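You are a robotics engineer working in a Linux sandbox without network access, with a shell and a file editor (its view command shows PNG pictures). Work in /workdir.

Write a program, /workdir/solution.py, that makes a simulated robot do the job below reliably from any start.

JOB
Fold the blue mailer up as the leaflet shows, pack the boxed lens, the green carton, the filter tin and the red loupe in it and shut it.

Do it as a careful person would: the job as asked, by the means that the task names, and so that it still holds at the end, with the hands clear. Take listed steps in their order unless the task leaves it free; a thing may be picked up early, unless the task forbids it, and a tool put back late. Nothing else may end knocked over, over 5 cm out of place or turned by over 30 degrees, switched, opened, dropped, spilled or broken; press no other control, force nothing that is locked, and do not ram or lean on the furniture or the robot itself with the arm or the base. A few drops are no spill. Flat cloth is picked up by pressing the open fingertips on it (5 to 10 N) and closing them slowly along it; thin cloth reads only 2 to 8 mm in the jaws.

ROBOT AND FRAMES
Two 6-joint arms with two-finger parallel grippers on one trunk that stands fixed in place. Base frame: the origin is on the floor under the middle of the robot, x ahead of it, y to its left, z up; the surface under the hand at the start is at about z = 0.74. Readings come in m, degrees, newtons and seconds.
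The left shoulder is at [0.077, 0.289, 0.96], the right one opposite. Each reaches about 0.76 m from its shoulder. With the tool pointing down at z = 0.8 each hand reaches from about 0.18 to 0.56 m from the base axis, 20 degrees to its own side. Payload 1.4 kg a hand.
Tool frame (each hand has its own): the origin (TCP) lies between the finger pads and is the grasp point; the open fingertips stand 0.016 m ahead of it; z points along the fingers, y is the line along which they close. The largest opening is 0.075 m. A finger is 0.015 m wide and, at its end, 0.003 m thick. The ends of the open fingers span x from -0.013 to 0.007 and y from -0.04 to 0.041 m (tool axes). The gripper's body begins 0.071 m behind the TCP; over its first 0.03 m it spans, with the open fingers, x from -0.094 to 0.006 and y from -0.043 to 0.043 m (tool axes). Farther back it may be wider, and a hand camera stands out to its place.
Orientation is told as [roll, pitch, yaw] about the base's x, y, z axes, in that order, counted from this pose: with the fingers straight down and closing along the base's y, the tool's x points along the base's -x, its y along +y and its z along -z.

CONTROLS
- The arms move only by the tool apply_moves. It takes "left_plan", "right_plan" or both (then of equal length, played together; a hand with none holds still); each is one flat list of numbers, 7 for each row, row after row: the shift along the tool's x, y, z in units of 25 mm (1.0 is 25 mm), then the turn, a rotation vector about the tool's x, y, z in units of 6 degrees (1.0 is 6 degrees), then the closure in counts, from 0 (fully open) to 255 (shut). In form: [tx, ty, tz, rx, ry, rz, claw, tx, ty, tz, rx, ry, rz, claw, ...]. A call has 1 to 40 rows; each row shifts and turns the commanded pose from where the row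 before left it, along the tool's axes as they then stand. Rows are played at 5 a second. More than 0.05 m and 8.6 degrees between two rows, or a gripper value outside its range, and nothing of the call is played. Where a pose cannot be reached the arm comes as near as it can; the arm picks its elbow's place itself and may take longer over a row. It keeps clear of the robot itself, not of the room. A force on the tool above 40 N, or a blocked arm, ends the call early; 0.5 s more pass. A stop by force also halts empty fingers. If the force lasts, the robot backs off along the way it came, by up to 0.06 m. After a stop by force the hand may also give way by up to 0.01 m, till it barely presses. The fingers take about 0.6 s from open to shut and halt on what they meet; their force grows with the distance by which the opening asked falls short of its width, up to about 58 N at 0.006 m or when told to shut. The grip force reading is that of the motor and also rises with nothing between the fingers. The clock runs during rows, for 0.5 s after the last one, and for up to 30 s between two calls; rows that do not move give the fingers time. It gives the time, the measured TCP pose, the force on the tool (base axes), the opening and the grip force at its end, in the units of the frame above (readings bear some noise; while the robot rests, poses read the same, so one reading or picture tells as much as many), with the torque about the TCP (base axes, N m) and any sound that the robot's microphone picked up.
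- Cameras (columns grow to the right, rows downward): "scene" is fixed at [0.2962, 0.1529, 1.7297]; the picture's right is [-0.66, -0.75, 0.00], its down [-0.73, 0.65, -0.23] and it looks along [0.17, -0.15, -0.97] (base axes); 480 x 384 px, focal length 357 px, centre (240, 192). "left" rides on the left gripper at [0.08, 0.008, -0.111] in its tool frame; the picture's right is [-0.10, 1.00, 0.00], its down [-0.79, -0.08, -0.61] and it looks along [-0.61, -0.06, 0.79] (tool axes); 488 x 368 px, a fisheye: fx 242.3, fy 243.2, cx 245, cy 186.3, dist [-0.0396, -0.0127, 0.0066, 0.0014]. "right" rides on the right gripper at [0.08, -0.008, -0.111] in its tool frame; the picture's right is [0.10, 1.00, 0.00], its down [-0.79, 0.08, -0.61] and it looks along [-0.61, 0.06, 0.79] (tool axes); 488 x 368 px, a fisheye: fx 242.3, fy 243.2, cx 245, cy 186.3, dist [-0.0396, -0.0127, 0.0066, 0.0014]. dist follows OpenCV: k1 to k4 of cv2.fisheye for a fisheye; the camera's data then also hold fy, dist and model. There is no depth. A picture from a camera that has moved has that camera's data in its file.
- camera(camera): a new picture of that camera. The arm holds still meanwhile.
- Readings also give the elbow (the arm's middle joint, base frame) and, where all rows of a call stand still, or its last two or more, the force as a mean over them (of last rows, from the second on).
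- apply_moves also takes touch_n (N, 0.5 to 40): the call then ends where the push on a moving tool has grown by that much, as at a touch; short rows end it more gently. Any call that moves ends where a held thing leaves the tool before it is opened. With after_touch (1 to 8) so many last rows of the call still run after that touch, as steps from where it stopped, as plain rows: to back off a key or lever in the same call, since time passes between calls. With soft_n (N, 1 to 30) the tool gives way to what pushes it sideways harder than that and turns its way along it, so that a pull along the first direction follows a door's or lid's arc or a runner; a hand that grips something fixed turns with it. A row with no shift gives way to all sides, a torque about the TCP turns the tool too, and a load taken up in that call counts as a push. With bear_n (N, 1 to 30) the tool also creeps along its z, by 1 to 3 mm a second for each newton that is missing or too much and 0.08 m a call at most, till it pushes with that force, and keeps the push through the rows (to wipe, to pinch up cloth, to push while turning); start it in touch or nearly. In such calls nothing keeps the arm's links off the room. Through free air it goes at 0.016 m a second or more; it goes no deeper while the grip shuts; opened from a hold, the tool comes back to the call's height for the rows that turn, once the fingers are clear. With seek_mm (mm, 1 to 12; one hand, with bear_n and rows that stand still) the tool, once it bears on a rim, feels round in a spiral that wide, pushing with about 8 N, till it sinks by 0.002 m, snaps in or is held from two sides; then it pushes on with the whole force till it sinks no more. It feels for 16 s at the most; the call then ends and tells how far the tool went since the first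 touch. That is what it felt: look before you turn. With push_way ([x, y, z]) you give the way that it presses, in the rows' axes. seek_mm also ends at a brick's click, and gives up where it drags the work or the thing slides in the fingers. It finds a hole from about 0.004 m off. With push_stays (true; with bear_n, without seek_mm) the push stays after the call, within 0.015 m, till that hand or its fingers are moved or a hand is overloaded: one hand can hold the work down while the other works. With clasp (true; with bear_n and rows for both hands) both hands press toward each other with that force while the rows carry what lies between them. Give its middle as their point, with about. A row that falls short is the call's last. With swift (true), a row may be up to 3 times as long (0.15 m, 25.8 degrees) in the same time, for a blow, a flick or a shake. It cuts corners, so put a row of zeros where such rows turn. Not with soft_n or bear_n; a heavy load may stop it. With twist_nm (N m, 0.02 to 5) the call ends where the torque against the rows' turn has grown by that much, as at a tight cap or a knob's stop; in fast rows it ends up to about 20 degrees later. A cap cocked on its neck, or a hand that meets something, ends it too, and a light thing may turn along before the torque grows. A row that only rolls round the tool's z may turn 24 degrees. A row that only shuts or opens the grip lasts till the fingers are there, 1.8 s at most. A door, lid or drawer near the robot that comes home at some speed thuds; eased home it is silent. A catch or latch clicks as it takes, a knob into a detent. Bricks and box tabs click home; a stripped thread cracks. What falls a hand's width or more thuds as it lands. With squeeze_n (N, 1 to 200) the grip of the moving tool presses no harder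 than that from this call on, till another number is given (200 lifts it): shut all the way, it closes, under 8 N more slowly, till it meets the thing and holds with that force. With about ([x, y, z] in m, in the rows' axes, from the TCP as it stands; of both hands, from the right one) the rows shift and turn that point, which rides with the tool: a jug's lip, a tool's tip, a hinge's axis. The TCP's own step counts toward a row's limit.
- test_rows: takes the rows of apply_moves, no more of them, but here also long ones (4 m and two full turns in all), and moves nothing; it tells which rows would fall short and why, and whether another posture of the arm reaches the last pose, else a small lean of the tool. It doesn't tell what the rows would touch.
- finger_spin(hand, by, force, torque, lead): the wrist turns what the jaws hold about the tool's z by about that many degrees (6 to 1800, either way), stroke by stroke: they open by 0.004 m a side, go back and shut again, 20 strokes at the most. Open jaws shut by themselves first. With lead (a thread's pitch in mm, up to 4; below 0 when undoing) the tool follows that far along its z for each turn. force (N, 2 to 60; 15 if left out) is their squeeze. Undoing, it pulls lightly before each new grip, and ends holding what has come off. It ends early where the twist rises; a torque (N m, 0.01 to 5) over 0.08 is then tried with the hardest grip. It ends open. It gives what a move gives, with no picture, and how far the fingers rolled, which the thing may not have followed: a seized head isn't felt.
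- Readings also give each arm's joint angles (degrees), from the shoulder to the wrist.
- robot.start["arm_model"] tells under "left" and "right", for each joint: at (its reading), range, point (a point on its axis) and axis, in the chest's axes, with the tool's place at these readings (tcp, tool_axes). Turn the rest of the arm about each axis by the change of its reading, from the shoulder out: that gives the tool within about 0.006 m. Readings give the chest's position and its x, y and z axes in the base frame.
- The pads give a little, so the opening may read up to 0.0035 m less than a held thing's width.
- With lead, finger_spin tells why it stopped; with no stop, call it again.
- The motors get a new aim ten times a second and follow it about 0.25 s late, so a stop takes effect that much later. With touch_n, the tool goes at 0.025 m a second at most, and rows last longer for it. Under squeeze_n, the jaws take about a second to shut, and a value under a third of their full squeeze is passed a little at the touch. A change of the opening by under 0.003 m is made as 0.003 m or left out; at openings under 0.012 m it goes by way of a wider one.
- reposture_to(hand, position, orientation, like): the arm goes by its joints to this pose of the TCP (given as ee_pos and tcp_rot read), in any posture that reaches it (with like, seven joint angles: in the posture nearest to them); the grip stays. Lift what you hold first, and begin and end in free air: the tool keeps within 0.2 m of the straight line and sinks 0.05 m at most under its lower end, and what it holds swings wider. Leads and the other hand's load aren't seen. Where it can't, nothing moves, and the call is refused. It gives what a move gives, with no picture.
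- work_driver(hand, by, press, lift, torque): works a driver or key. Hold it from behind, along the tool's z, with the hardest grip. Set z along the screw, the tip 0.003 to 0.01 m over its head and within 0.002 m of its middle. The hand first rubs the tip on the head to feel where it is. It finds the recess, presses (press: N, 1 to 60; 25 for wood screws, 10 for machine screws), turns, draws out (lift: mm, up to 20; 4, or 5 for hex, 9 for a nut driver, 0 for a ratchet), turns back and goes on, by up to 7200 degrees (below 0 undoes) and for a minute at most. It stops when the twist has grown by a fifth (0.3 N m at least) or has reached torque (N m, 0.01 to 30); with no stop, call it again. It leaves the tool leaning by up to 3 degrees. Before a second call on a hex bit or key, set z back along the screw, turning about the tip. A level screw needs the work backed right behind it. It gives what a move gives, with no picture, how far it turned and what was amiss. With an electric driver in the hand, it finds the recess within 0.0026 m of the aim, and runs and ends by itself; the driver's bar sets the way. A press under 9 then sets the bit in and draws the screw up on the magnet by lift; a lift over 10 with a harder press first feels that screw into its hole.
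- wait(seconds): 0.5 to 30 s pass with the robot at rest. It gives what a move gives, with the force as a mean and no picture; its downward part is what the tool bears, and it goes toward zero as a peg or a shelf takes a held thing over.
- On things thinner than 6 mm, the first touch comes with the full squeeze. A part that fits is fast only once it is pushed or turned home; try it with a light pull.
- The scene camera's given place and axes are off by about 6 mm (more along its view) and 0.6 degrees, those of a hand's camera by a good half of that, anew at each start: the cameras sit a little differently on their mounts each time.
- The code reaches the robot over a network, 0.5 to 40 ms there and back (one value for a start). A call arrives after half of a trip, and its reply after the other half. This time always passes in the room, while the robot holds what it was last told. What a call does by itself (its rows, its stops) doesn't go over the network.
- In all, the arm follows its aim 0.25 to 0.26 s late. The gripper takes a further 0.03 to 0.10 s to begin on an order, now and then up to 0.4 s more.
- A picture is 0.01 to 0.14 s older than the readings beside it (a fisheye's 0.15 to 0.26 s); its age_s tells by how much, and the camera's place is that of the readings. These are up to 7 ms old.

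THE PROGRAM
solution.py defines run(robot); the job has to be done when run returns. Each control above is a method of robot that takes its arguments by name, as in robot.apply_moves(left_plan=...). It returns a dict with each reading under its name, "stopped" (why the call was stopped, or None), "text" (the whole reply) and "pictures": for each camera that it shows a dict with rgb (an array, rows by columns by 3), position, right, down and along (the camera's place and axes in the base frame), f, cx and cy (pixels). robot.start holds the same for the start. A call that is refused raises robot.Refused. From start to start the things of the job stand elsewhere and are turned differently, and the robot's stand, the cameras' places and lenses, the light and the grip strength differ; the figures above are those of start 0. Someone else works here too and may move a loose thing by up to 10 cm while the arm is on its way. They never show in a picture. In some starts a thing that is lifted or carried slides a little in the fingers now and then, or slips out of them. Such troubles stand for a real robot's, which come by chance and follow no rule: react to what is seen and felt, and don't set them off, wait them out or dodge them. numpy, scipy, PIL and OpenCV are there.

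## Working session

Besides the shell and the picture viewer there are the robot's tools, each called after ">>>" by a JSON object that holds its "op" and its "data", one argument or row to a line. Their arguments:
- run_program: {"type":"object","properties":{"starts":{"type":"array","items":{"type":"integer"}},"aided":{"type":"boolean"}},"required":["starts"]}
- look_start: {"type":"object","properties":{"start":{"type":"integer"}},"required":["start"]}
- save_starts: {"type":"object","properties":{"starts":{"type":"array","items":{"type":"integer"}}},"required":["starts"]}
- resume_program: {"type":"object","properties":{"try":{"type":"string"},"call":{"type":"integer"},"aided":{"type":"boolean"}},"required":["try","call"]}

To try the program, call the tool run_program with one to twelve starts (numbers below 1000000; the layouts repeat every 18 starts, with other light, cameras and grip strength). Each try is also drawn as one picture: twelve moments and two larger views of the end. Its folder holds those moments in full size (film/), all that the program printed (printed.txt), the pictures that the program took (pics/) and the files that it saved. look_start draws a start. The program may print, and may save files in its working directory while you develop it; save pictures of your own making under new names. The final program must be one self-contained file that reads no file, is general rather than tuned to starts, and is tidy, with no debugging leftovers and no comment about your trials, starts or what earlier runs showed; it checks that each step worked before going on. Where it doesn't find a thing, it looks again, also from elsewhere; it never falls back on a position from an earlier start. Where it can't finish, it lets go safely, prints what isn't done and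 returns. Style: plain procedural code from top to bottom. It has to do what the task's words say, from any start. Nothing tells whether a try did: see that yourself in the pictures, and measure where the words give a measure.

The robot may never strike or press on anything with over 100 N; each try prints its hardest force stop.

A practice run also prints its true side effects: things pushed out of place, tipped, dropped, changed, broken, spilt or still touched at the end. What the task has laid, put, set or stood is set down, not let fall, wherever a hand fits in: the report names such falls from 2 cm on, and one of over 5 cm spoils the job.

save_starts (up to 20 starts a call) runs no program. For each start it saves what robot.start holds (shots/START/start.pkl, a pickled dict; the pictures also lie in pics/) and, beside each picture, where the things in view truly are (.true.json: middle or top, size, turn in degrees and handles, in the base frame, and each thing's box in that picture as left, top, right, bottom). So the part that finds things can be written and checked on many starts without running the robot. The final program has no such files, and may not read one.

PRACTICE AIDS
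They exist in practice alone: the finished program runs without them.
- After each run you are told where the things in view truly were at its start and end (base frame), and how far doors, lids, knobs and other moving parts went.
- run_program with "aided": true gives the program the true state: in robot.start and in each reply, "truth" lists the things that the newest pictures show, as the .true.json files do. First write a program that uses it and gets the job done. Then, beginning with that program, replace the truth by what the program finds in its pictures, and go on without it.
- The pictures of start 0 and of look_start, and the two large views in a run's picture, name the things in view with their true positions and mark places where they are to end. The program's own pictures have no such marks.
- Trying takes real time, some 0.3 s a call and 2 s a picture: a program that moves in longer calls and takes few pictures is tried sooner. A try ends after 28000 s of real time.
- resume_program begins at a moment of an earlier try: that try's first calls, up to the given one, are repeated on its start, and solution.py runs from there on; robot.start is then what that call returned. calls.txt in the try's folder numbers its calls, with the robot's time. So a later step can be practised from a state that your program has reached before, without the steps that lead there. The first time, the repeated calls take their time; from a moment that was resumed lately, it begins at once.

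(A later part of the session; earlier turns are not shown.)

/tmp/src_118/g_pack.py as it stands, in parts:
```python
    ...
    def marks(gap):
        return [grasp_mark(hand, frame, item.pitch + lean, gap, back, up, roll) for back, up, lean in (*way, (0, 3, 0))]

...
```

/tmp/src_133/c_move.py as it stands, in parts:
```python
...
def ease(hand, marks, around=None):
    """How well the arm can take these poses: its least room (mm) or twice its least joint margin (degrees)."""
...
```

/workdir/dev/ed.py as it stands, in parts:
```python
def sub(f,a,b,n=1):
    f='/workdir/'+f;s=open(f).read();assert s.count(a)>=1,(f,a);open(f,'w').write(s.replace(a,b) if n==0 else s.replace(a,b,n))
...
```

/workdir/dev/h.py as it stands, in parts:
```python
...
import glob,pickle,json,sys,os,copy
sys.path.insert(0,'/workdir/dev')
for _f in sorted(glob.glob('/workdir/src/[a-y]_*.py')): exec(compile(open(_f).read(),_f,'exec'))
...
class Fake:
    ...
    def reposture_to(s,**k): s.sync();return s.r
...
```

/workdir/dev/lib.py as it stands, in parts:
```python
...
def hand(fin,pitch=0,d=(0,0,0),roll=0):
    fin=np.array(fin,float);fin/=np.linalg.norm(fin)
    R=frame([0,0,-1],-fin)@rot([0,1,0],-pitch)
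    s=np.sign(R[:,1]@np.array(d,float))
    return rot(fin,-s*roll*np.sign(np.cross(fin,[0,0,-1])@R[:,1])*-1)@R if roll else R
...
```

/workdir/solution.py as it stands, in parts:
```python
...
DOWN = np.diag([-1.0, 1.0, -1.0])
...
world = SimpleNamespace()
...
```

```bash
cd /workdir && sed -n 44,47p src/c_move.py && sed -n 68,71p src/e_tpush.py && sed -n 143,145p src/g_pack.py && sed -n 268,271p src/g_pack.py
```

```text
    turn, joints = Rotation.from_matrix(R @ DOWN).as_euler("xyz", degrees=True), world.reply[hand.name + "_joint angles"]
    with suppress(world.robot.Refused):
        world.reply = world.robot.reposture_to(hand=hand.name, position=p.tolist(), orientation=turn.tolist(), like=list(map(float, joints)))

                     for tip, z, load in [(way[0], 50, 0), *((tip, 0, 2.5) for tip in way)]]
            raised = [(p + 0.03 * Z, *others) for p, *others in marks[1::3]]
            options.append((min(ease(hand, raised, around), ease(hand, marks[1::4]) - 5, 22) - abs(turn) / 20 - abs(pitch - 25) / 10, hand, marks))
    room, hand, marks = max(options, key=lambda option: option[0])
    u, v, pitch = hand.side * place[0], place[1] - 2, pitch_for(place)
    way = [(min(back, v - 6), z, lean) for back, z, lean in ((-27, 105, 50), (-23, 49, 49), (-15, 29, (49 + pitch) / 2), (11, 14, pitch + 2))]
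    return [mark(hand, (u, back, z), (0, lean, -u / 4), gap) for back, z, lean in [*way, (v, 10, pitch)]]
    """Lead the lid down with one finger while the other keeps the tuck flap in."""
    stages = [(0, 105, 0, 42, 0, 2), (15, 110, 3, 40), (30, 114, 6, 38), (45, 117, 12, 38), (58, 120, 20, 38), (67, 120, 25, 38), (75, 118, 28, 38)]
    marks = [astride(hand, *stage) for stage in stages if stage[0] > world.box["lid"] - 15]
    p, R, gap, _ = marks[0]
```

```bash
cd /workdir && python3 - <<'E'
import sys
sys.path.insert(0,'/workdir/dev')
from ed import *
sub('c_move.py','''    turn, joints = Rotation.from_matrix(R @ DOWN).as_euler("xyz", degrees=True), world.reply[hand.name + "_joint angles"]
    with suppress(world.robot.Refused):
        world.reply = world.robot.reposture_to(hand=hand.name, position=p.tolist(), orientation=turn.tolist(), like=list(map(float, joints)))''','''    turn = Rotation.from_matrix(R @ DOWN).as_euler("xyz", degrees=True)
    joints = [float(angle) for angle in world.reply[hand.name + "_joint angles"]]
    with suppress(world.robot.Refused):
        world.reply = world.robot.reposture_to(hand=hand.name, position=p.tolist(), orientation=turn.tolist(), like=joints)''')
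sub('e_tpush.py','''            options.append((min(ease(hand, raised, around), ease(hand, marks[1::4]) - 5, 22) - abs(turn) / 20 - abs(pitch - 25) / 10, hand, marks))''','''            room = min(ease(hand, raised, around), ease(hand, marks[1::4]) - 5, 22)
            options.append((room - abs(turn) / 20 - abs(pitch - 25) / 10, hand, marks))''')
sub('g_pack.py','''    way = [(min(back, v - 6), z, lean) for back, z, lean in ((-27, 105, 50), (-23, 49, 49), (-15, 29, (49 + pitch) / 2), (11, 14, pitch + 2))]
''','''    descent = ((-27, 105, 50), (-23, 49, 49), (-15, 29, (49 + pitch) / 2), (11, 14, pitch + 2))
    way = [(min(back, v - 6), z, lean) for back, z, lean in descent]
''')
sub('g_pack.py','''    stages = [(0, 105, 0, 42, 0, 2), (15, 110, 3, 40), (30, 114, 6, 38), (45, 117, 12, 38), (58, 120, 20, 38), (67, 120, 25, 38), (75, 118, 28, 38)]
''','''    stages = [(0, 105, 0, 42, 0, 2), (15, 110, 3, 40), (30, 114, 6, 38), (45, 117, 12, 38), (58, 120, 20, 38), (67, 120, 25, 38),
              (75, 118, 28, 38)]
''')
E
python3 dev/build.py && python3 dev/lint.py && cp solution.py dev/solution_134.py && rm -rf /tmp/src_134 && cp -r src /tmp/src_134 && python3 -c "import ast;ast.parse(open('solution.py').read())"
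```

```text
2001 lines
attrs never read set()
longest line 148 over 140: 4
['"""Push the flat mailer to where both arms can fold it. A push that did not help is not tried again.', '"""Each step of the job: what it is, how often it may be tried, and the function that does it."""']Traceback (most recent call last):
  File "<stdin>", line 4, in <module>
  File "/workdir/dev/ed.py", line 2, in sub
    f='/workdir/'+f;s=open(f).read();assert s.count(a)>=1,(f,a);open(f,'w').write(s.replace(a,b) if n==0 else s.replace(a,b,n))
                      ~~~~^^^
FileNotFoundError: [Errno 2] No such file or directory: '/workdir/c_move.py'
```

```bash
cd /workdir && python3 - <<'E'
import sys
sys.path.insert(0,'/workdir/dev')
from ed import *
sub('src/c_move.py','''    turn, joints = Rotation.from_matrix(R @ DOWN).as_euler("xyz", degrees=True), world.reply[hand.name + "_joint angles"]
    with suppress(world.robot.Refused):
        world.reply = world.robot.reposture_to(hand=hand.name, position=p.tolist(), orientation=turn.tolist(), like=list(map(float, joints)))''','''    turn = Rotation.from_matrix(R @ DOWN).as_euler("xyz", degrees=True)
    joints = [float(angle) for angle in world.reply[hand.name + "_joint angles"]]
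    with suppress(world.robot.Refused):
        world.reply = world.robot.reposture_to(hand=hand.name, position=p.tolist(), orientation=turn.tolist(), like=joints)''')
sub('src/e_tpush.py','''            options.append((min(ease(hand, raised, around), ease(hand, marks[1::4]) - 5, 22) - abs(turn) / 20 - abs(pitch - 25) / 10, hand, marks))''','''            room = min(ease(hand, raised, around), ease(hand, marks[1::4]) - 5, 22)
            options.append((room - abs(turn) / 20 - abs(pitch - 25) / 10, hand, marks))''')
sub('src/g_pack.py','''    way = [(min(back, v - 6), z, lean) for back, z, lean in ((-27, 105, 50), (-23, 49, 49), (-15, 29, (49 + pitch) / 2), (11, 14, pitch + 2))]
''','''    descent = ((-27, 105, 50), (-23, 49, 49), (-15, 29, (49 + pitch) / 2), (11, 14, pitch + 2))
    way = [(min(back, v - 6), z, lean) for back, z, lean in descent]
''')
sub('src/g_pack.py','''    stages = [(0, 105, 0, 42, 0, 2), (15, 110, 3, 40), (30, 114, 6, 38), (45, 117, 12, 38), (58, 120, 20, 38), (67, 120, 25, 38), (75, 118, 28, 38)]
''','''    stages = [(0, 105, 0, 42, 0, 2), (15, 110, 3, 40), (30, 114, 6, 38), (45, 117, 12, 38), (58, 120, 20, 38), (67, 120, 25, 38),
              (75, 118, 28, 38)]
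''')
E
python3 dev/build.py && python3 dev/lint.py && cp solution.py dev/solution_134.py && rm -rf /tmp/src_134 && cp -r src /tmp/src_134 && python3 -c "import ast;ast.parse(open('solution.py').read())"
```

```text
2005 lines
attrs never read set()
longest line 139 over 140: 0
['"""Push the flat mailer to where both arms can fold it. A push that did not help is not tried again.', '"""Each step of the job: what it is, how often it may be tried, and the function that does it."""']
```

>>> {"op": "run_program", "data": {
  "starts": [112,113,114,115,116,117,118,119,120,121,122,123]
}}

```text
start 112: the program ran to its end; ended at 1808 s after 779 calls; force stops 1, the hardest at 51 N; side effects: none; picture: runs/134_start112/film.png
truly, at the start (base frame, m): blue mailer middle [0.368, 0.029, 0.741], turned -2.0 degrees; boxed lens middle [0.557, 0.261, 0.753], turned -4.0 degrees; blue mailer inside top [0.368, 0.033, 0.743], turned -2.0 degrees; green carton middle [0.381, 0.359, 0.751], turned -169.0 degrees; filter tin middle [0.271, -0.317, 0.75], turned -48.0 degrees; red loupe middle [0.526, -0.381, 0.754], turned -46.0 degrees; blue mailer front wall middle [0.364, -0.058, 0.741], turned to 0.0 degrees (shut 90.0, open 0.0); blue mailer left back ear middle [0.255, 0.12, 0.741], turned to 0.0 degrees (shut 90.0, open 0.0); blue mailer left lid wing middle [0.271, 0.209, 0.741], turned to 0.0 degrees (shut 90.0, open 0.0); blue mailer back wall middle [0.371, 0.117, 0.741], turned to -0.0 degrees (shut 90.0, open 0.0); blue mailer lid middle [0.374, 0.204, 0.741], turned to -0.0 degrees (shut 90.0, open 0.0); blue mailer left front ear middle [0.248, -0.053, 0.741], turned to -0.0 degrees (shut 90.0, open 0.0); blue mailer right front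 ear middle [0.48, -0.062, 0.741], turned to -0.0 degrees (shut 90.0, open 0.0); blue mailer left outer wall middle [0.245, 0.034, 0.741], turned to -0.0 degrees (shut 90.0, open 0.0); blue mailer left wall top middle [0.213, 0.035, 0.741], turned to -0.0 degrees (shut 90.0, open 0.0); blue mailer tuck flap middle [0.377, 0.286, 0.741], turned to -0.0 degrees (shut 90.0, open 0.0)
truly, at the end (base frame, m): blue mailer middle [0.393, 0.013, 0.741], turned -88.0 degrees; boxed lens middle [0.422, 0.041, 0.756], turned 0.0 degrees; blue mailer inside top [0.397, 0.013, 0.743], turned -88.0 degrees; green carton middle [0.423, -0.01, 0.754], turned 0.0 degrees; filter tin middle [0.369, 0.04, 0.753], turned -27.0 degrees; red loupe middle [0.371, -0.018, 0.757], turned 58.0 degrees; blue mailer left wall top middle [0.39, 0.103, 0.8], turned to 86.5 degrees (shut 90.0, open 0.0); blue mailer right wall top middle [0.397, -0.077, 0.8], turned to 82.6 degrees (shut 90.0, open 0.0); blue mailer left outer wall middle [0.39, 0.106, 0.771], turned to 89.5 degrees (shut 90.0, open 0.0); blue mailer right outer wall middle [0.397, -0.081, 0.771], turned to 89.6 degrees (shut 90.0, open 0.0); blue mailer left inner wall middle [0.39, 0.099, 0.771], turned to 92.8 degrees (shut 90.0, open 0.0); blue mailer left lid wing middle [0.39, 0.091, 0.776], turned to 101.6 degrees (shut 90.0, open 0.0); blue mailer right inner wall middle [0.397, -0.073, 0.772], turned to 96.6 degrees (shut 90.0, open 0.0); blue mailer right lid wing middle [0.396, -0.064, 0.776], turned to 103.1 degrees (shut 90.0, open 0.0); blue mailer lid middle [0.394, 0.013, 0.797], turned to 91.2 degrees (shut 90.0, open 0.0); blue mailer front wall middle [0.334, 0.011, 0.77], turned to 89.4 degrees (shut 90.0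, open 0.0)
truly, parts that move: blue mailer front wall turns from 90 (shut) to 0 (open) degrees: 0 at the start, 0 to 153.8 on the way, 89.4 at the end; blue mailer left back ear turns from 90 (shut) to 0 (open) degrees: 0 at the start, -0.2 to 172 on the way, 89.5 at the end; blue mailer left lid wing turns from 90 (shut) to 0 (open) degrees: 0 at the start, -1.5 to 172 on the way, 101.6 at the end; blue mailer back wall turns from 90 (shut) to 0 (open) degrees: -0 at the start, -0 to 133.9 on the way, 91.3 at the end; blue mailer lid turns from 90 (shut) to 0 (open) degrees: -0 at the start, -1.5 to 91.3 on the way, 91.2 at the end; blue mailer left front ear turns from 90 (shut) to 0 (open) degrees: -0 at the start, -49.4 to 170.6 on the way, 89.5 at the end; blue mailer right front ear turns from 90 (shut) to 0 (open) degrees: -0 at the start, -49.4 to 170.2 on the way, 89.5 at the end; blue mailer left outer wall turns from 90 (shut) to 0 (open) degrees: -0 at the start, -0 to 90.7 on the way, 89.5 at the end
The mailer is folded, packed and shut.

start 113: the program ran to its end; ended at 1981 s after 821 calls; force stops 0; side effects: none; picture: runs/134_start113/film.png
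truly, at the start (base frame, m): blue mailer middle [0.414, 0.017, 0.741], turned -122.0 degrees; boxed lens middle [0.407, 0.265, 0.753], turned -54.0 degrees; blue mailer inside top [0.417, 0.015, 0.743], turned -122.0 degrees; green carton middle [0.369, 0.436, 0.751], turned -39.0 degrees; filter tin middle [0.473, -0.269, 0.75], turned -14.0 degrees; red loupe middle [0.615, -0.27, 0.754], turned 93.0 degrees; blue mailer left front ear middle [0.401, 0.162, 0.741], turned to -0.0 degrees (shut 90.0, open 0.0); blue mailer front wall middle [0.339, 0.064, 0.741], turned to 0.0 degrees (shut 90.0, open 0.0); blue mailer left outer wall middle [0.478, 0.121, 0.741], turned to -0.0 degrees (shut 90.0, open 0.0); blue mailer left wall top middle [0.495, 0.149, 0.741], turned to 0.0 degrees (shut 90.0, open 0.0); blue mailer left inner wall middle [0.512, 0.176, 0.741], turned to 0.0 degrees (shut 90.0, open 0.0); blue mailer right front ear middle [0.279, -0.035, 0.741], turned to -0.0 degrees (shut 90.0, open 0.0); blue mailer left back ear middle [0.548, 0.07, 0.741], turned to 0.0 degrees (shut 90.0, open 0.0); blue mailer back wall middle [0.489, -0.029, 0.741], turned to -0.0 degrees (shut 90.0, open 0.0); blue mailer right outer wall middle [0.349, -0.087, 0.741], turned to -0.0 degrees (shut 90.0, open 0.0); blue mailer right wall top middle [0.332, -0.114, 0.741], turned to 0.0 degrees (shut 90.0, open 0.0)
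truly, at the end (base frame, m): blue mailer middle [0.409, 0.004, 0.741], turned -89.0 degrees; boxed lens middle [0.433, 0.032, 0.756], turned 0.0 degrees; blue mailer inside top [0.413, 0.004, 0.743], turned -89.0 degrees; green carton middle [0.434, -0.022, 0.754], turned -1.0 degrees; filter tin middle [0.382, 0.031, 0.753], turned 108.0 degrees; red loupe middle [0.382, -0.028, 0.757], turned 85.0 degrees; blue mailer left wall top middle [0.407, 0.094, 0.8], turned to 89.9 degrees (shut 90.0, open 0.0); blue mailer right wall top middle [0.41, -0.086, 0.8], turned to 81.1 degrees (shut 90.0, open 0.0); blue mailer left outer wall middle [0.407, 0.098, 0.771], turned to 89.5 degrees (shut 90.0, open 0.0); blue mailer right outer wall middle [0.41, -0.09, 0.771], turned to 89.6 degrees (shut 90.0, open 0.0); blue mailer left inner wall middle [0.407, 0.09, 0.771], turned to 89.4 degrees (shut 90.0, open 0.0); blue mailer right inner wall middle [0.41, -0.082, 0.772], turned to 98.1 degrees (shut 90.0, open 0.0); blue mailer left lid wing middle [0.407, 0.081, 0.776], turned to 103.3 degrees (shut 90.0, open 0.0); blue mailer right lid wing middle [0.41, -0.073, 0.776], turned to 103.1 degrees (shut 90.0, open 0.0); blue mailer front wall middle [0.349, 0.003, 0.77], turned to 89.3 degrees (shut 90.0, open 0.0); blue mailer tuck flap middle [0.355, 0.003, 0.769], turned to 94.7 degrees (shut 90.0, open 0.0)
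truly, parts that move: blue mailer left front ear turns from 90 (shut) to 0 (open) degrees: -0 at the start, -78.8 to 170.3 on the way, 89.5 at the end; blue mailer front wall turns from 90 (shut) to 0 (open) degrees: 0 at the start, 0 to 161.6 on the way, 89.3 at the end; blue mailer left outer wall turns from 90 (shut) to 0 (open) degrees: -0 at the start, -0 to 90.5 on the way, 89.5 at the end; blue mailer left wall top turns from 90 (shut) to 0 (open) degrees: 0 at the start, -0.1 to 99.5 on the way, 89.9 at the end; blue mailer left inner wall turns from 90 (shut) to 0 (open) degrees: 0 at the start, 0 to 99.8 on the way, 89.4 at the end; blue mailer right front ear turns from 90 (shut) to 0 (open) degrees: -0 at the start, -78.8 to 170.1 on the way, 89.5 at the end; blue mailer left back ear turns from 90 (shut) to 0 (open) degrees: 0 at the start, 0 to 170.7 on the way, 89.5 at the end; blue mailer back wall turns from 90 (shut) to 0 (open) degrees: -0 at the start, -0.1 to 133 on the way, 91.3 at the end
Trying to clear the boxed lens away: the left arm was stopped: stopped in row 13 (left hand): the held thing left the tool; the commanded pose is now the measured one.
Trying to pack the boxed lens: the left arm was stopped: stopped in row 25 (left hand): the held thing left the tool; the commanded pose is now the measured one.
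The mailer is folded, packed and shut.

start 114: the program ran to its end; ended at 1806 s after 767 calls; force stops 0; side effects: none; picture: runs/134_start114/film.png
truly, at the start (base frame, m): blue mailer middle [0.503, -0.042, 0.741], turned 75.0 degrees; boxed lens middle [0.471, 0.365, 0.753], turned 113.0 degrees; blue mailer inside top [0.499, -0.041, 0.743], turned 75.0 degrees; green carton middle [0.317, 0.204, 0.751], turned -113.0 degrees; filter tin middle [0.487, -0.36, 0.75], turned -159.0 degrees; red loupe middle [0.326, -0.361, 0.754], turned -73.0 degrees; blue mailer left back ear middle [0.389, -0.131, 0.741], turned to 0.0 degrees (shut 90.0, open 0.0); blue mailer left lid wing middle [0.307, -0.096, 0.741], turned to 0.0 degrees (shut 90.0, open 0.0); blue mailer left inner wall middle [0.455, -0.222, 0.741], turned to 0.0 degrees (shut 90.0, open 0.0); blue mailer left wall top middle [0.463, -0.191, 0.741], turned to 0.0 degrees (shut 90.0, open 0.0); blue mailer tuck flap middle [0.255, 0.025, 0.741], turned to -0.0 degrees (shut 90.0, open 0.0); blue mailer left outer wall middle [0.471, -0.16, 0.741], turned to -0.0 degrees (shut 90.0, open 0.0); blue mailer right lid wing middle [0.36, 0.103, 0.741], turned to 0.0 degrees (shut 90.0, open 0.0); blue mailer lid middle [0.334, 0.003, 0.741], turned to -0.0 degrees (shut 90.0, open 0.0); blue mailer back wall middle [0.418, -0.019, 0.741], turned to -0.0 degrees (shut 90.0, open 0.0); blue mailer right back ear middle [0.449, 0.093, 0.741], turned to 0.0 degrees (shut 90.0, open 0.0)
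truly, at the end (base frame, m): blue mailer middle [0.408, -0.004, 0.741], turned -92.0 degrees; boxed lens middle [0.437, 0.023, 0.756], turned 175.0 degrees; blue mailer inside top [0.412, -0.004, 0.743], turned -92.0 degrees; green carton middle [0.433, -0.03, 0.754], turned -6.0 degrees; filter tin middle [0.387, 0.024, 0.753], turned -79.0 degrees; red loupe middle [0.385, -0.033, 0.757], turned 8.0 degrees; blue mailer left wall top middle [0.411, 0.086, 0.799], turned to 91.2 degrees (shut 90.0, open 0.0); blue mailer right wall top middle [0.405, -0.094, 0.8], turned to 88.7 degrees (shut 90.0, open 0.0); blue mailer left outer wall middle [0.411, 0.09, 0.771], turned to 89.5 degrees (shut 90.0, open 0.0); blue mailer left inner wall middle [0.411, 0.082, 0.771], turned to 88.1 degrees (shut 90.0, open 0.0); blue mailer right outer wall middle [0.405, -0.097, 0.771], turned to 89.5 degrees (shut 90.0, open 0.0); blue mailer left lid wing middle [0.411, 0.073, 0.776], turned to 103.3 degrees (shut 90.0, open 0.0); blue mailer right inner wall middle [0.405, -0.09, 0.771], turned to 90.5 degrees (shut 90.0, open 0.0); blue mailer right lid wing middle [0.405, -0.081, 0.776], turned to 103.1 degrees (shut 90.0, open 0.0); blue mailer front wall middle [0.349, -0.002, 0.77], turned to 89.5 degrees (shut 90.0, open 0.0); blue mailer lid middle [0.408, -0.004, 0.797], turned to 91.2 degrees (shut 90.0, open 0.0)
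truly, parts that move: blue mailer left back ear turns from 90 (shut) to 0 (open) degrees: 0 at the start, -1.1 to 172 on the way, 89.5 at the end; blue mailer left lid wing turns from 90 (shut) to 0 (open) degrees: 0 at the start, -0.2 to 172 on the way, 103.3 at the end; blue mailer left inner wall turns from 90 (shut) to 0 (open) degrees: 0 at the start, 0 to 110.7 on the way, 88.1 at the end; blue mailer left wall top turns from 90 (shut) to 0 (open) degrees: 0 at the start, 0 to 99.1 on the way, 91.2 at the end; blue mailer tuck flap turns from 90 (shut) to 0 (open) degrees: -0 at the start, -0 to 172 on the way, 95.8 at the end; blue mailer left outer wall turns from 90 (shut) to 0 (open) degrees: -0 at the start, -0 to 90.8 on the way, 89.5 at the end; blue mailer right lid wing turns from 90 (shut) to 0 (open) degrees: 0 at the start, -0.7 to 172 on the way, 103.1 at the end; blue mailer lid turns from 90 (shut) to 0 (open) degrees: -0 at the start, -2.5 to 91.5 on the way, 91.2 at the end
The mailer is folded, packed and shut.

start 115: the program ran to its end; ended at 1928 s after 802 calls; force stops 0; side effects: none; picture: runs/134_start115/film.png
truly, at the start (base frame, m): blue mailer middle [0.346, -0.045, 0.741], turned -90.0 degrees; boxed lens middle [0.488, 0.225, 0.753], turned 117.0 degrees; blue mailer inside top [0.35, -0.045, 0.743], turned -90.0 degrees; green carton middle [0.392, 0.282, 0.751], turned 154.0 degrees; filter tin middle [0.4, -0.363, 0.75], turned -111.0 degrees; red loupe middle [0.481, -0.302, 0.754], turned 150.0 degrees; blue mailer left wall top middle [0.347, 0.11, 0.741], turned to 0.0 degrees (shut 90.0, open 0.0); blue mailer left inner wall middle [0.347, 0.141, 0.741], turned to 0.0 degrees (shut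 90.0, open 0.0); blue mailer left outer wall middle [0.347, 0.077, 0.741], turned to -0.0 degrees (shut 90.0, open 0.0); blue mailer left front ear middle [0.26, 0.071, 0.741], turned to -0.0 degrees (shut 90.0, open 0.0); blue mailer right front ear middle [0.259, -0.161, 0.741], turned to -0.0 degrees (shut 90.0, open 0.0); blue mailer right outer wall middle [0.346, -0.168, 0.741], turned to -0.0 degrees (shut 90.0, open 0.0); blue mailer right wall top middle [0.345, -0.2, 0.741], turned to 0.0 degrees (shut 90.0, open 0.0); blue mailer left back ear middle [0.433, 0.07, 0.741], turned to 0.0 degrees (shut 90.0, open 0.0); blue mailer right inner wall middle [0.345, -0.232, 0.741], turned to 0.0 degrees (shut 90.0, open 0.0); blue mailer front wall middle [0.258, -0.045, 0.741], turned to 0.0 degrees (shut 90.0, open 0.0)
truly, at the end (base frame, m): blue mailer middle [0.405, 0.009, 0.741], turned -89.0 degrees; boxed lens middle [0.432, 0.035, 0.756], turned -180.0 degrees; blue mailer inside top [0.409, 0.009, 0.743], turned -89.0 degrees; green carton middle [0.434, -0.018, 0.754], turned 180.0 degrees; filter tin middle [0.38, 0.036, 0.753], turned -128.0 degrees; red loupe middle [0.382, -0.02, 0.757], turned -123.0 degrees; blue mailer left wall top middle [0.403, 0.099, 0.8], turned to 88.7 degrees (shut 90.0, open 0.0); blue mailer right wall top middle [0.407, -0.081, 0.8], turned to 83.0 degrees (shut 90.0, open 0.0); blue mailer left outer wall middle [0.402, 0.103, 0.771], turned to 89.5 degrees (shut 90.0, open 0.0); blue mailer right outer wall middle [0.407, -0.084, 0.771], turned to 89.6 degrees (shut 90.0, open 0.0); blue mailer left inner wall middle [0.403, 0.096, 0.771], turned to 90.5 degrees (shut 90.0, open 0.0); blue mailer right inner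 wall middle [0.407, -0.077, 0.772], turned to 96.3 degrees (shut 90.0, open 0.0); blue mailer left lid wing middle [0.403, 0.086, 0.777], turned to 102.5 degrees (shut 90.0, open 0.0); blue mailer right lid wing middle [0.406, -0.068, 0.777], turned to 103.2 degrees (shut 90.0, open 0.0); blue mailer front wall middle [0.345, 0.008, 0.77], turned to 89.2 degrees (shut 90.0, open 0.0); blue mailer tuck flap middle [0.348, 0.008, 0.77], turned to 88.8 degrees (shut 90.0, open 0.0)
truly, parts that move: blue mailer left wall top turns from 90 (shut) to 0 (open) degrees: 0 at the start, 0 to 99.3 on the way, 88.7 at the end; blue mailer left inner wall turns from 90 (shut) to 0 (open) degrees: 0 at the start, 0 to 111 on the way, 90.5 at the end; blue mailer left outer wall turns from 90 (shut) to 0 (open) degrees: -0 at the start, -0 to 90.6 on the way, 89.5 at the end; blue mailer left front ear turns from 90 (shut) to 0 (open) degrees: -0 at the start, -78.9 to 170.2 on the way, 89.5 at the end; blue mailer right front ear turns from 90 (shut) to 0 (open) degrees: -0 at the start, -78.9 to 169.4 on the way, 89.5 at the end; blue mailer right outer wall turns from 90 (shut) to 0 (open) degrees: -0 at the start, -0 to 90.5 on the way, 89.6 at the end; blue mailer right wall top turns from 90 (shut) to 0 (open) degrees: 0 at the start, 0 to 99.2 on the way, 83 at the end; blue mailer left back ear turns from 90 (shut) to 0 (open) degrees: 0 at the start, 0 to 172 on the way, 89.5 at the end
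Trying to clear the red loupe away: the red loupe is no longer where it was.
The mailer is folded, packed and shut.

start 116: the program ran to its end; ended at 1945 s after 814 calls; force stops 0; side effects: none; picture: runs/134_start116/film.png
truly, at the start (base frame, m): blue mailer middle [0.371, -0.049, 0.741], turned -78.0 degrees; boxed lens middle [0.436, 0.169, 0.753], turned 118.0 degrees; blue mailer inside top [0.375, -0.048, 0.743], turned -78.0 degrees; green carton middle [0.441, 0.258, 0.751], turned -96.0 degrees; filter tin middle [0.585, -0.509, 0.75], turned 54.0 degrees; red loupe middle [0.358, -0.454, 0.754], turned 132.0 degrees; blue mailer left front ear middle [0.263, 0.047, 0.741], turned to -0.0 degrees (shut 90.0, open 0.0); blue mailer right front ear middle [0.309, -0.18, 0.741], turned to -0.0 degrees (shut 90.0, open 0.0); blue mailer left outer wall middle [0.346, 0.071, 0.741], turned to -0.0 degrees (shut 90.0, open 0.0); blue mailer front wall middle [0.285, -0.067, 0.741], turned to 0.0 degrees (shut 90.0, open 0.0); blue mailer left wall top middle [0.34, 0.103, 0.741], turned to 0.0 degrees (shut 90.0, open 0.0); blue mailer right inner wall middle [0.409, -0.232, 0.741], turned to 0.0 degrees (shut 90.0, open 0.0); blue mailer right wall top middle [0.402, -0.201, 0.741], turned to 0.0 degrees (shut 90.0, open 0.0); blue mailer right outer wall middle [0.396, -0.169, 0.741], turned to -0.0 degrees (shut 90.0, open 0.0); blue mailer left inner wall middle [0.333, 0.134, 0.741], turned to 0.0 degrees (shut 90.0, open 0.0); blue mailer left back ear middle [0.433, 0.082, 0.741], turned to 0.0 degrees (shut 90.0, open 0.0)
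truly, at the end (base frame, m): blue mailer middle [0.389, -0.001, 0.741], turned -92.0 degrees; boxed lens middle [0.415, 0.023, 0.756], turned 174.0 degrees; blue mailer inside top [0.393, -0.001, 0.743], turned -92.0 degrees; green carton middle [0.412, -0.029, 0.754], turned -4.0 degrees; filter tin middle [0.367, 0.029, 0.753], turned 76.0 degrees; red loupe middle [0.364, -0.032, 0.757], turned -142.0 degrees; blue mailer right wall top middle [0.385, -0.091, 0.8], turned to 89.6 degrees (shut 90.0, open 0.0); blue mailer right outer wall middle [0.385, -0.095, 0.771], turned to 89.5 degrees (shut 90.0, open 0.0); blue mailer left wall top middle [0.392, 0.089, 0.8], turned to 88.6 degrees (shut 90.0, open 0.0); blue mailer right inner wall middle [0.385, -0.087, 0.771], turned to 89.7 degrees (shut 90.0, open 0.0); blue mailer right lid wing middle [0.385, -0.078, 0.776], turned to 103.1 degrees (shut 90.0, open 0.0); blue mailer left outer wall middle [0.393, 0.092, 0.771], turned to 89.5 degrees (shut 90.0, open 0.0); blue mailer left inner wall middle [0.392, 0.085, 0.771], turned to 90.7 degrees (shut 90.0, open 0.0); blue mailer left lid wing middle [0.392, 0.077, 0.776], turned to 100.9 degrees (shut 90.0, open 0.0); blue mailer lid middle [0.389, -0.001, 0.797], turned to 91.2 degrees (shut 90.0, open 0.0); blue mailer front wall middle [0.329, 0.001, 0.77], turned to 89.4 degrees (shut 90.0, open 0.0)
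truly, parts that move: blue mailer left front ear turns from 90 (shut) to 0 (open) degrees: -0 at the start, -75.6 to 170.6 on the way, 89.5 at the end; blue mailer right front ear turns from 90 (shut) to 0 (open) degrees: -0 at the start, -75.6 to 169.8 on the way, 89.5 at the end; blue mailer left outer wall turns from 90 (shut) to 0 (open) degrees: -0 at the start, -0 to 90.7 on the way, 89.5 at the end; blue mailer front wall turns from 90 (shut) to 0 (open) degrees: 0 at the start, -0.1 to 161.2 on the way, 89.4 at the end; blue mailer left wall top turns from 90 (shut) to 0 (open) degrees: 0 at the start, 0 to 99.1 on the way, 88.6 at the end; blue mailer right inner wall turns from 90 (shut) to 0 (open) degrees: 0 at the start, 0 to 108.5 on the way, 89.7 at the end; blue mailer right wall top turns from 90 (shut) to 0 (open) degrees: 0 at the start, -0.1 to 98.9 on the way, 89.6 at the end; blue mailer right outer wall turns from 90 (shut) to 0 (open) degrees: -0 at the start, -0 to 90.6 on the way, 89.5 at the end
Trying to pack the boxed lens: the left arm was stopped: stopped in row 10 (left hand): the held thing left the tool; the commanded pose is now the measured one.
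Trying to pack the red loupe: the right arm was stopped: stopped in row 7 (right hand): the held thing left the tool; the commanded pose is now the measured one.
Trying to pack the red loupe: the red loupe is no longer where it was.
The mailer is folded, packed and shut.

start 117: the program ran to its end; ended at 1811 s after 770 calls; force stops 0; side effects: none; picture: runs/134_start117/film.png
truly, at the start (base frame, m): blue mailer middle [0.343, 0.021, 0.741], turned -84.0 degrees; boxed lens middle [0.386, 0.372, 0.753], turned -152.0 degrees; blue mailer inside top [0.347, 0.021, 0.743], turned -84.0 degrees; green carton middle [0.425, 0.247, 0.751], turned -14.0 degrees; filter tin middle [0.482, -0.371, 0.75], turned 25.0 degrees; red loupe middle [0.402, -0.314, 0.754], turned -134.0 degrees; blue mailer right inner wall middle [0.362, -0.165, 0.741], turned to 0.0 degrees (shut 90.0, open 0.0); blue mailer left outer wall middle [0.33, 0.143, 0.741], turned to -0.0 degrees (shut 90.0, open 0.0); blue mailer left wall top middle [0.327, 0.175, 0.741], turned to 0.0 degrees (shut 90.0, open 0.0); blue mailer right wall top middle [0.359, -0.133, 0.741], turned to 0.0 degrees (shut 90.0, open 0.0); blue mailer left back ear middle [0.417, 0.145, 0.741], turned to 0.0 degrees (shut 90.0, open 0.0); blue mailer left inner wall middle [0.323, 0.207, 0.741], turned to 0.0 degrees (shut 90.0, open 0.0); blue mailer right outer wall middle [0.356, -0.101, 0.741], turned to -0.0 degrees (shut 90.0, open 0.0); blue mailer right front ear middle [0.269, -0.103, 0.741], turned to -0.0 degrees (shut 90.0, open 0.0); blue mailer left front ear middle [0.245, 0.127, 0.741], turned to -0.0 degrees (shut 90.0, open 0.0); blue mailer right back ear middle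 [0.441, -0.085, 0.741], turned to 0.0 degrees (shut 90.0, open 0.0)
truly, at the end (base frame, m): blue mailer middle [0.397, 0.008, 0.741], turned -91.0 degrees; boxed lens middle [0.425, 0.034, 0.756], turned 178.0 degrees; blue mailer inside top [0.401, 0.008, 0.743], turned -91.0 degrees; green carton middle [0.421, -0.018, 0.754], turned -2.0 degrees; filter tin middle [0.376, 0.036, 0.753], turned 26.0 degrees; red loupe middle [0.372, -0.022, 0.757], turned 33.0 degrees; blue mailer left wall top middle [0.398, 0.098, 0.8], turned to 90.2 degrees (shut 90.0, open 0.0); blue mailer right wall top middle [0.396, -0.082, 0.8], turned to 89.3 degrees (shut 90.0, open 0.0); blue mailer left outer wall middle [0.398, 0.102, 0.771], turned to 89.5 degrees (shut 90.0, open 0.0); blue mailer right outer wall middle [0.396, -0.085, 0.771], turned to 89.5 degrees (shut 90.0, open 0.0); blue mailer left inner wall middle [0.398, 0.095, 0.771], turned to 89.1 degrees (shut 90.0, open 0.0); blue mailer right inner wall middle [0.396, -0.078, 0.771], turned to 90.0 degrees (shut 90.0, open 0.0); blue mailer left lid wing middle [0.398, 0.085, 0.776], turned to 103.3 degrees (shut 90.0, open 0.0); blue mailer right lid wing middle [0.396, -0.069, 0.776], turned to 103.2 degrees (shut 90.0, open 0.0); blue mailer front wall middle [0.338, 0.009, 0.77], turned to 89.5 degrees (shut 90.0, open 0.0); blue mailer tuck flap middle [0.344, 0.009, 0.769], turned to 95.9 degrees (shut 90.0, open 0.0)
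truly, parts that move: blue mailer right inner wall turns from 90 (shut) to 0 (open) degrees: 0 at the start, 0 to 98.8 on the way, 90 at the end; blue mailer left outer wall turns from 90 (shut) to 0 (open) degrees: -0 at the start, -0 to 90.6 on the way, 89.5 at the end; blue mailer left wall top turns from 90 (shut) to 0 (open) degrees: 0 at the start, 0 to 99.2 on the way, 90.2 at the end; blue mailer right wall top turns from 90 (shut) to 0 (open) degrees: 0 at the start, -0.1 to 99 on the way, 89.3 at the end; blue mailer left back ear turns from 90 (shut) to 0 (open) degrees: 0 at the start, 0 to 172 on the way, 89.5 at the end; blue mailer left inner wall turns from 90 (shut) to 0 (open) degrees: 0 at the start, 0 to 106 on the way, 89.1 at the end; blue mailer right outer wall turns from 90 (shut) to 0 (open) degrees: -0 at the start, -0 to 90.6 on the way, 89.5 at the end; blue mailer right front ear turns from 90 (shut) to 0 (open) degrees: -0 at the start, -75.6 to 168 on the way, 89.5 at the end
The mailer is folded, packed and shut.

start 118: the program ran to its end; ended at 1892 s after 798 calls; force stops 0; side effects: none; picture: runs/134_start118/film.png
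truly, at the start (base frame, m): blue mailer middle [0.377, -0.048, 0.741], turned -102.0 degrees; boxed lens middle [0.492, 0.329, 0.753], turned -46.0 degrees; blue mailer inside top [0.381, -0.049, 0.743], turned -102.0 degrees; green carton middle [0.586, 0.184, 0.751], turned 20.0 degrees; filter tin middle [0.408, -0.352, 0.75], turned -168.0 degrees; red loupe middle [0.522, -0.463, 0.754], turned -145.0 degrees; blue mailer right outer wall middle [0.352, -0.168, 0.741], turned to -0.0 degrees (shut 90.0, open 0.0); blue mailer right wall top middle [0.346, -0.199, 0.741], turned to 0.0 degrees (shut 90.0, open 0.0); blue mailer right inner wall middle [0.339, -0.231, 0.741], turned to 0.0 degrees (shut 90.0, open 0.0); blue mailer right back ear middle [0.438, -0.179, 0.741], turned to 0.0 degrees (shut 90.0, open 0.0); blue mailer right front ear middle [0.269, -0.144, 0.741], turned to -0.0 degrees (shut 90.0, open 0.0); blue mailer back wall middle [0.464, -0.066, 0.741], turned to -0.0 degrees (shut 90.0, open 0.0); blue mailer front wall middle [0.291, -0.03, 0.741], turned to -0.0 degrees (shut 90.0, open 0.0); blue mailer right lid wing middle [0.528, -0.185, 0.741], turned to 0.0 degrees (shut 90.0, open 0.0); blue mailer lid middle [0.548, -0.083, 0.741], turned to -0.0 degrees (shut 90.0, open 0.0); blue mailer left outer wall middle [0.402, 0.072, 0.741], turned to -0.0 degrees (shut 90.0, open 0.0)
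truly, at the end (base frame, m): blue mailer middle [0.406, 0.008, 0.741], turned -92.0 degrees; boxed lens middle [0.437, 0.036, 0.756], turned -3.0 degrees; blue mailer inside top [0.41, 0.008, 0.743], turned -92.0 degrees; green carton middle [0.431, -0.018, 0.754], turned -3.0 degrees; filter tin middle [0.383, 0.036, 0.753], turned -87.0 degrees; red loupe middle [0.38, -0.023, 0.757], turned -47.0 degrees; blue mailer right wall top middle [0.403, -0.082, 0.8], turned to 84.4 degrees (shut 90.0, open 0.0); blue mailer left wall top middle [0.409, 0.098, 0.8], turned to 88.8 degrees (shut 90.0, open 0.0); blue mailer right outer wall middle [0.403, -0.085, 0.771], turned to 89.5 degrees (shut 90.0, open 0.0); blue mailer left outer wall middle [0.409, 0.102, 0.771], turned to 89.5 degrees (shut 90.0, open 0.0); blue mailer right inner wall middle [0.403, -0.078, 0.772], turned to 94.8 degrees (shut 90.0, open 0.0); blue mailer left inner wall middle [0.408, 0.095, 0.771], turned to 90.5 degrees (shut 90.0, open 0.0); blue mailer left lid wing middle [0.408, 0.085, 0.776], turned to 103.0 degrees (shut 90.0, open 0.0); blue mailer right lid wing middle [0.403, -0.069, 0.776], turned to 103.1 degrees (shut 90.0, open 0.0); blue mailer front wall middle [0.346, 0.01, 0.77], turned to 89.4 degrees (shut 90.0, open 0.0); blue mailer tuck flap middle [0.353, 0.01, 0.769], turned to 95.8 degrees (shut 90.0, open 0.0)
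truly, parts that move: blue mailer right outer wall turns from 90 (shut) to 0 (open) degrees: -0 at the start, -0.4 to 90.8 on the way, 89.5 at the end; blue mailer right wall top turns from 90 (shut) to 0 (open) degrees: 0 at the start, -0.3 to 98.2 on the way, 84.4 at the end; blue mailer right inner wall turns from 90 (shut) to 0 (open) degrees: 0 at the start, -0.2 to 106 on the way, 94.8 at the end; blue mailer right back ear turns from 90 (shut) to 0 (open) degrees: 0 at the start, -0.1 to 172 on the way, 89.5 at the end; blue mailer right front ear turns from 90 (shut) to 0 (open) degrees: -0 at the start, -77.3 to 169.9 on the way, 89.5 at the end; blue mailer back wall turns from 90 (shut) to 0 (open) degrees: -0 at the start, -0.2 to 132.6 on the way, 91.3 at the end; blue mailer front wall turns from 90 (shut) to 0 (open) degrees: -0 at the start, -0 to 161.4 on the way, 89.4 at the end; blue mailer right lid wing turns from 90 (shut) to 0 (open) degrees: 0 at the start, -0.9 to 172 on the way, 103.1 at the end
The mailer is folded, packed and shut.

start 119: the program ran to its end; ended at 1951 s after 810 calls; force stops 0; side effects: none; picture: runs/134_start119/film.png
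truly, at the start (base frame, m): blue mailer middle [0.486, -0.035, 0.741], turned 75.0 degrees; boxed lens middle [0.336, 0.29, 0.753], turned -96.0 degrees; blue mailer inside top [0.482, -0.034, 0.743], turned 75.0 degrees; green carton middle [0.622, 0.265, 0.751], turned -84.0 degrees; filter tin middle [0.637, -0.287, 0.75], turned -132.0 degrees; red loupe middle [0.415, -0.309, 0.754], turned 77.0 degrees; blue mailer left lid wing middle [0.289, -0.089, 0.741], turned to 0.0 degrees (shut 90.0, open 0.0); blue mailer left back ear middle [0.372, -0.124, 0.741], turned to 0.0 degrees (shut 90.0, open 0.0); blue mailer left wall top middle [0.445, -0.184, 0.741], turned to 0.0 degrees (shut 90.0, open 0.0); blue mailer left outer wall middle [0.454, -0.153, 0.741], turned to -0.0 degrees (shut 90.0, open 0.0); blue mailer lid middle [0.317, 0.011, 0.741], turned to -0.0 degrees (shut 90.0, open 0.0); blue mailer left inner wall middle [0.437, -0.215, 0.741], turned to 0.0 degrees (shut 90.0, open 0.0); blue mailer back wall middle [0.401, -0.012, 0.741], turned to -0.0 degrees (shut 90.0, open 0.0); blue mailer tuck flap middle [0.238, 0.032, 0.741], turned to -0.0 degrees (shut 90.0, open 0.0); blue mailer right lid wing middle [0.343, 0.111, 0.741], turned to 0.0 degrees (shut 90.0, open 0.0); blue mailer left front ear middle [0.539, -0.17, 0.741], turned to -0.0 degrees (shut 90.0, open 0.0)
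truly, at the end (base frame, m): blue mailer middle [0.402, 0.01, 0.741], turned -84.0 degrees; boxed lens middle [0.428, 0.039, 0.756], turned 6.0 degrees; blue mailer inside top [0.405, 0.011, 0.743], turned -84.0 degrees; green carton middle [0.433, -0.015, 0.754], turned -175.0 degrees; filter tin middle [0.375, 0.038, 0.753], turned 51.0 degrees; red loupe middle [0.377, -0.021, 0.757], turned -79.0 degrees; blue mailer left wall top middle [0.393, 0.1, 0.8], turned to 87.8 degrees (shut 90.0, open 0.0); blue mailer right wall top middle [0.411, -0.079, 0.8], turned to 82.9 degrees (shut 90.0, open 0.0); blue mailer left outer wall middle [0.392, 0.104, 0.771], turned to 89.5 degrees (shut 90.0, open 0.0); blue mailer left inner wall middle [0.393, 0.096, 0.771], turned to 91.5 degrees (shut 90.0, open 0.0); blue mailer right outer wall middle [0.411, -0.083, 0.771], turned to 89.6 degrees (shut 90.0, open 0.0); blue mailer left lid wing middle [0.394, 0.088, 0.776], turned to 101.7 degrees (shut 90.0, open 0.0); blue mailer right inner wall middle [0.41, -0.076, 0.772], turned to 96.3 degrees (shut 90.0, open 0.0); blue mailer right lid wing middle [0.409, -0.066, 0.776], turned to 103.1 degrees (shut 90.0, open 0.0); blue mailer front wall middle [0.343, 0.005, 0.77], turned to 89.4 degrees (shut 90.0, open 0.0); blue mailer tuck flap middle [0.348, 0.005, 0.769], turned to 95.4 degrees (shut 90.0, open 0.0)
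truly, parts that move: blue mailer left lid wing turns from 90 (shut) to 0 (open) degrees: 0 at the start, -0.6 to 172 on the way, 101.7 at the end; blue mailer left back ear turns from 90 (shut) to 0 (open) degrees: 0 at the start, -0.1 to 172 on the way, 89.5 at the end; blue mailer left wall top turns from 90 (shut) to 0 (open) degrees: 0 at the start, -0.2 to 99.1 on the way, 87.8 at the end; blue mailer left outer wall turns from 90 (shut) to 0 (open) degrees: -0 at the start, -0.9 to 90.7 on the way, 89.5 at the end; blue mailer lid turns from 90 (shut) to 0 (open) degrees: -0 at the start, -0.7 to 91.3 on the way, 91.2 at the end; blue mailer left inner wall turns from 90 (shut) to 0 (open) degrees: 0 at the start, -0.1 to 110.4 on the way, 91.5 at the end; blue mailer back wall turns from 90 (shut) to 0 (open) degrees: -0 at the start, -0.1 to 132.9 on the way, 91.3 at the end; blue mailer tuck flap turns from 90 (shut) to 0 (open) degrees: -0 at the start, -0 to 172 on the way, 95.4 at the end
The mailer is folded, packed and shut.

start 120: the program ran to its end; ended at 2094 s after 865 calls; force stops 2, the hardest at 40 N; side effects: none; picture: runs/134_start120/film.png
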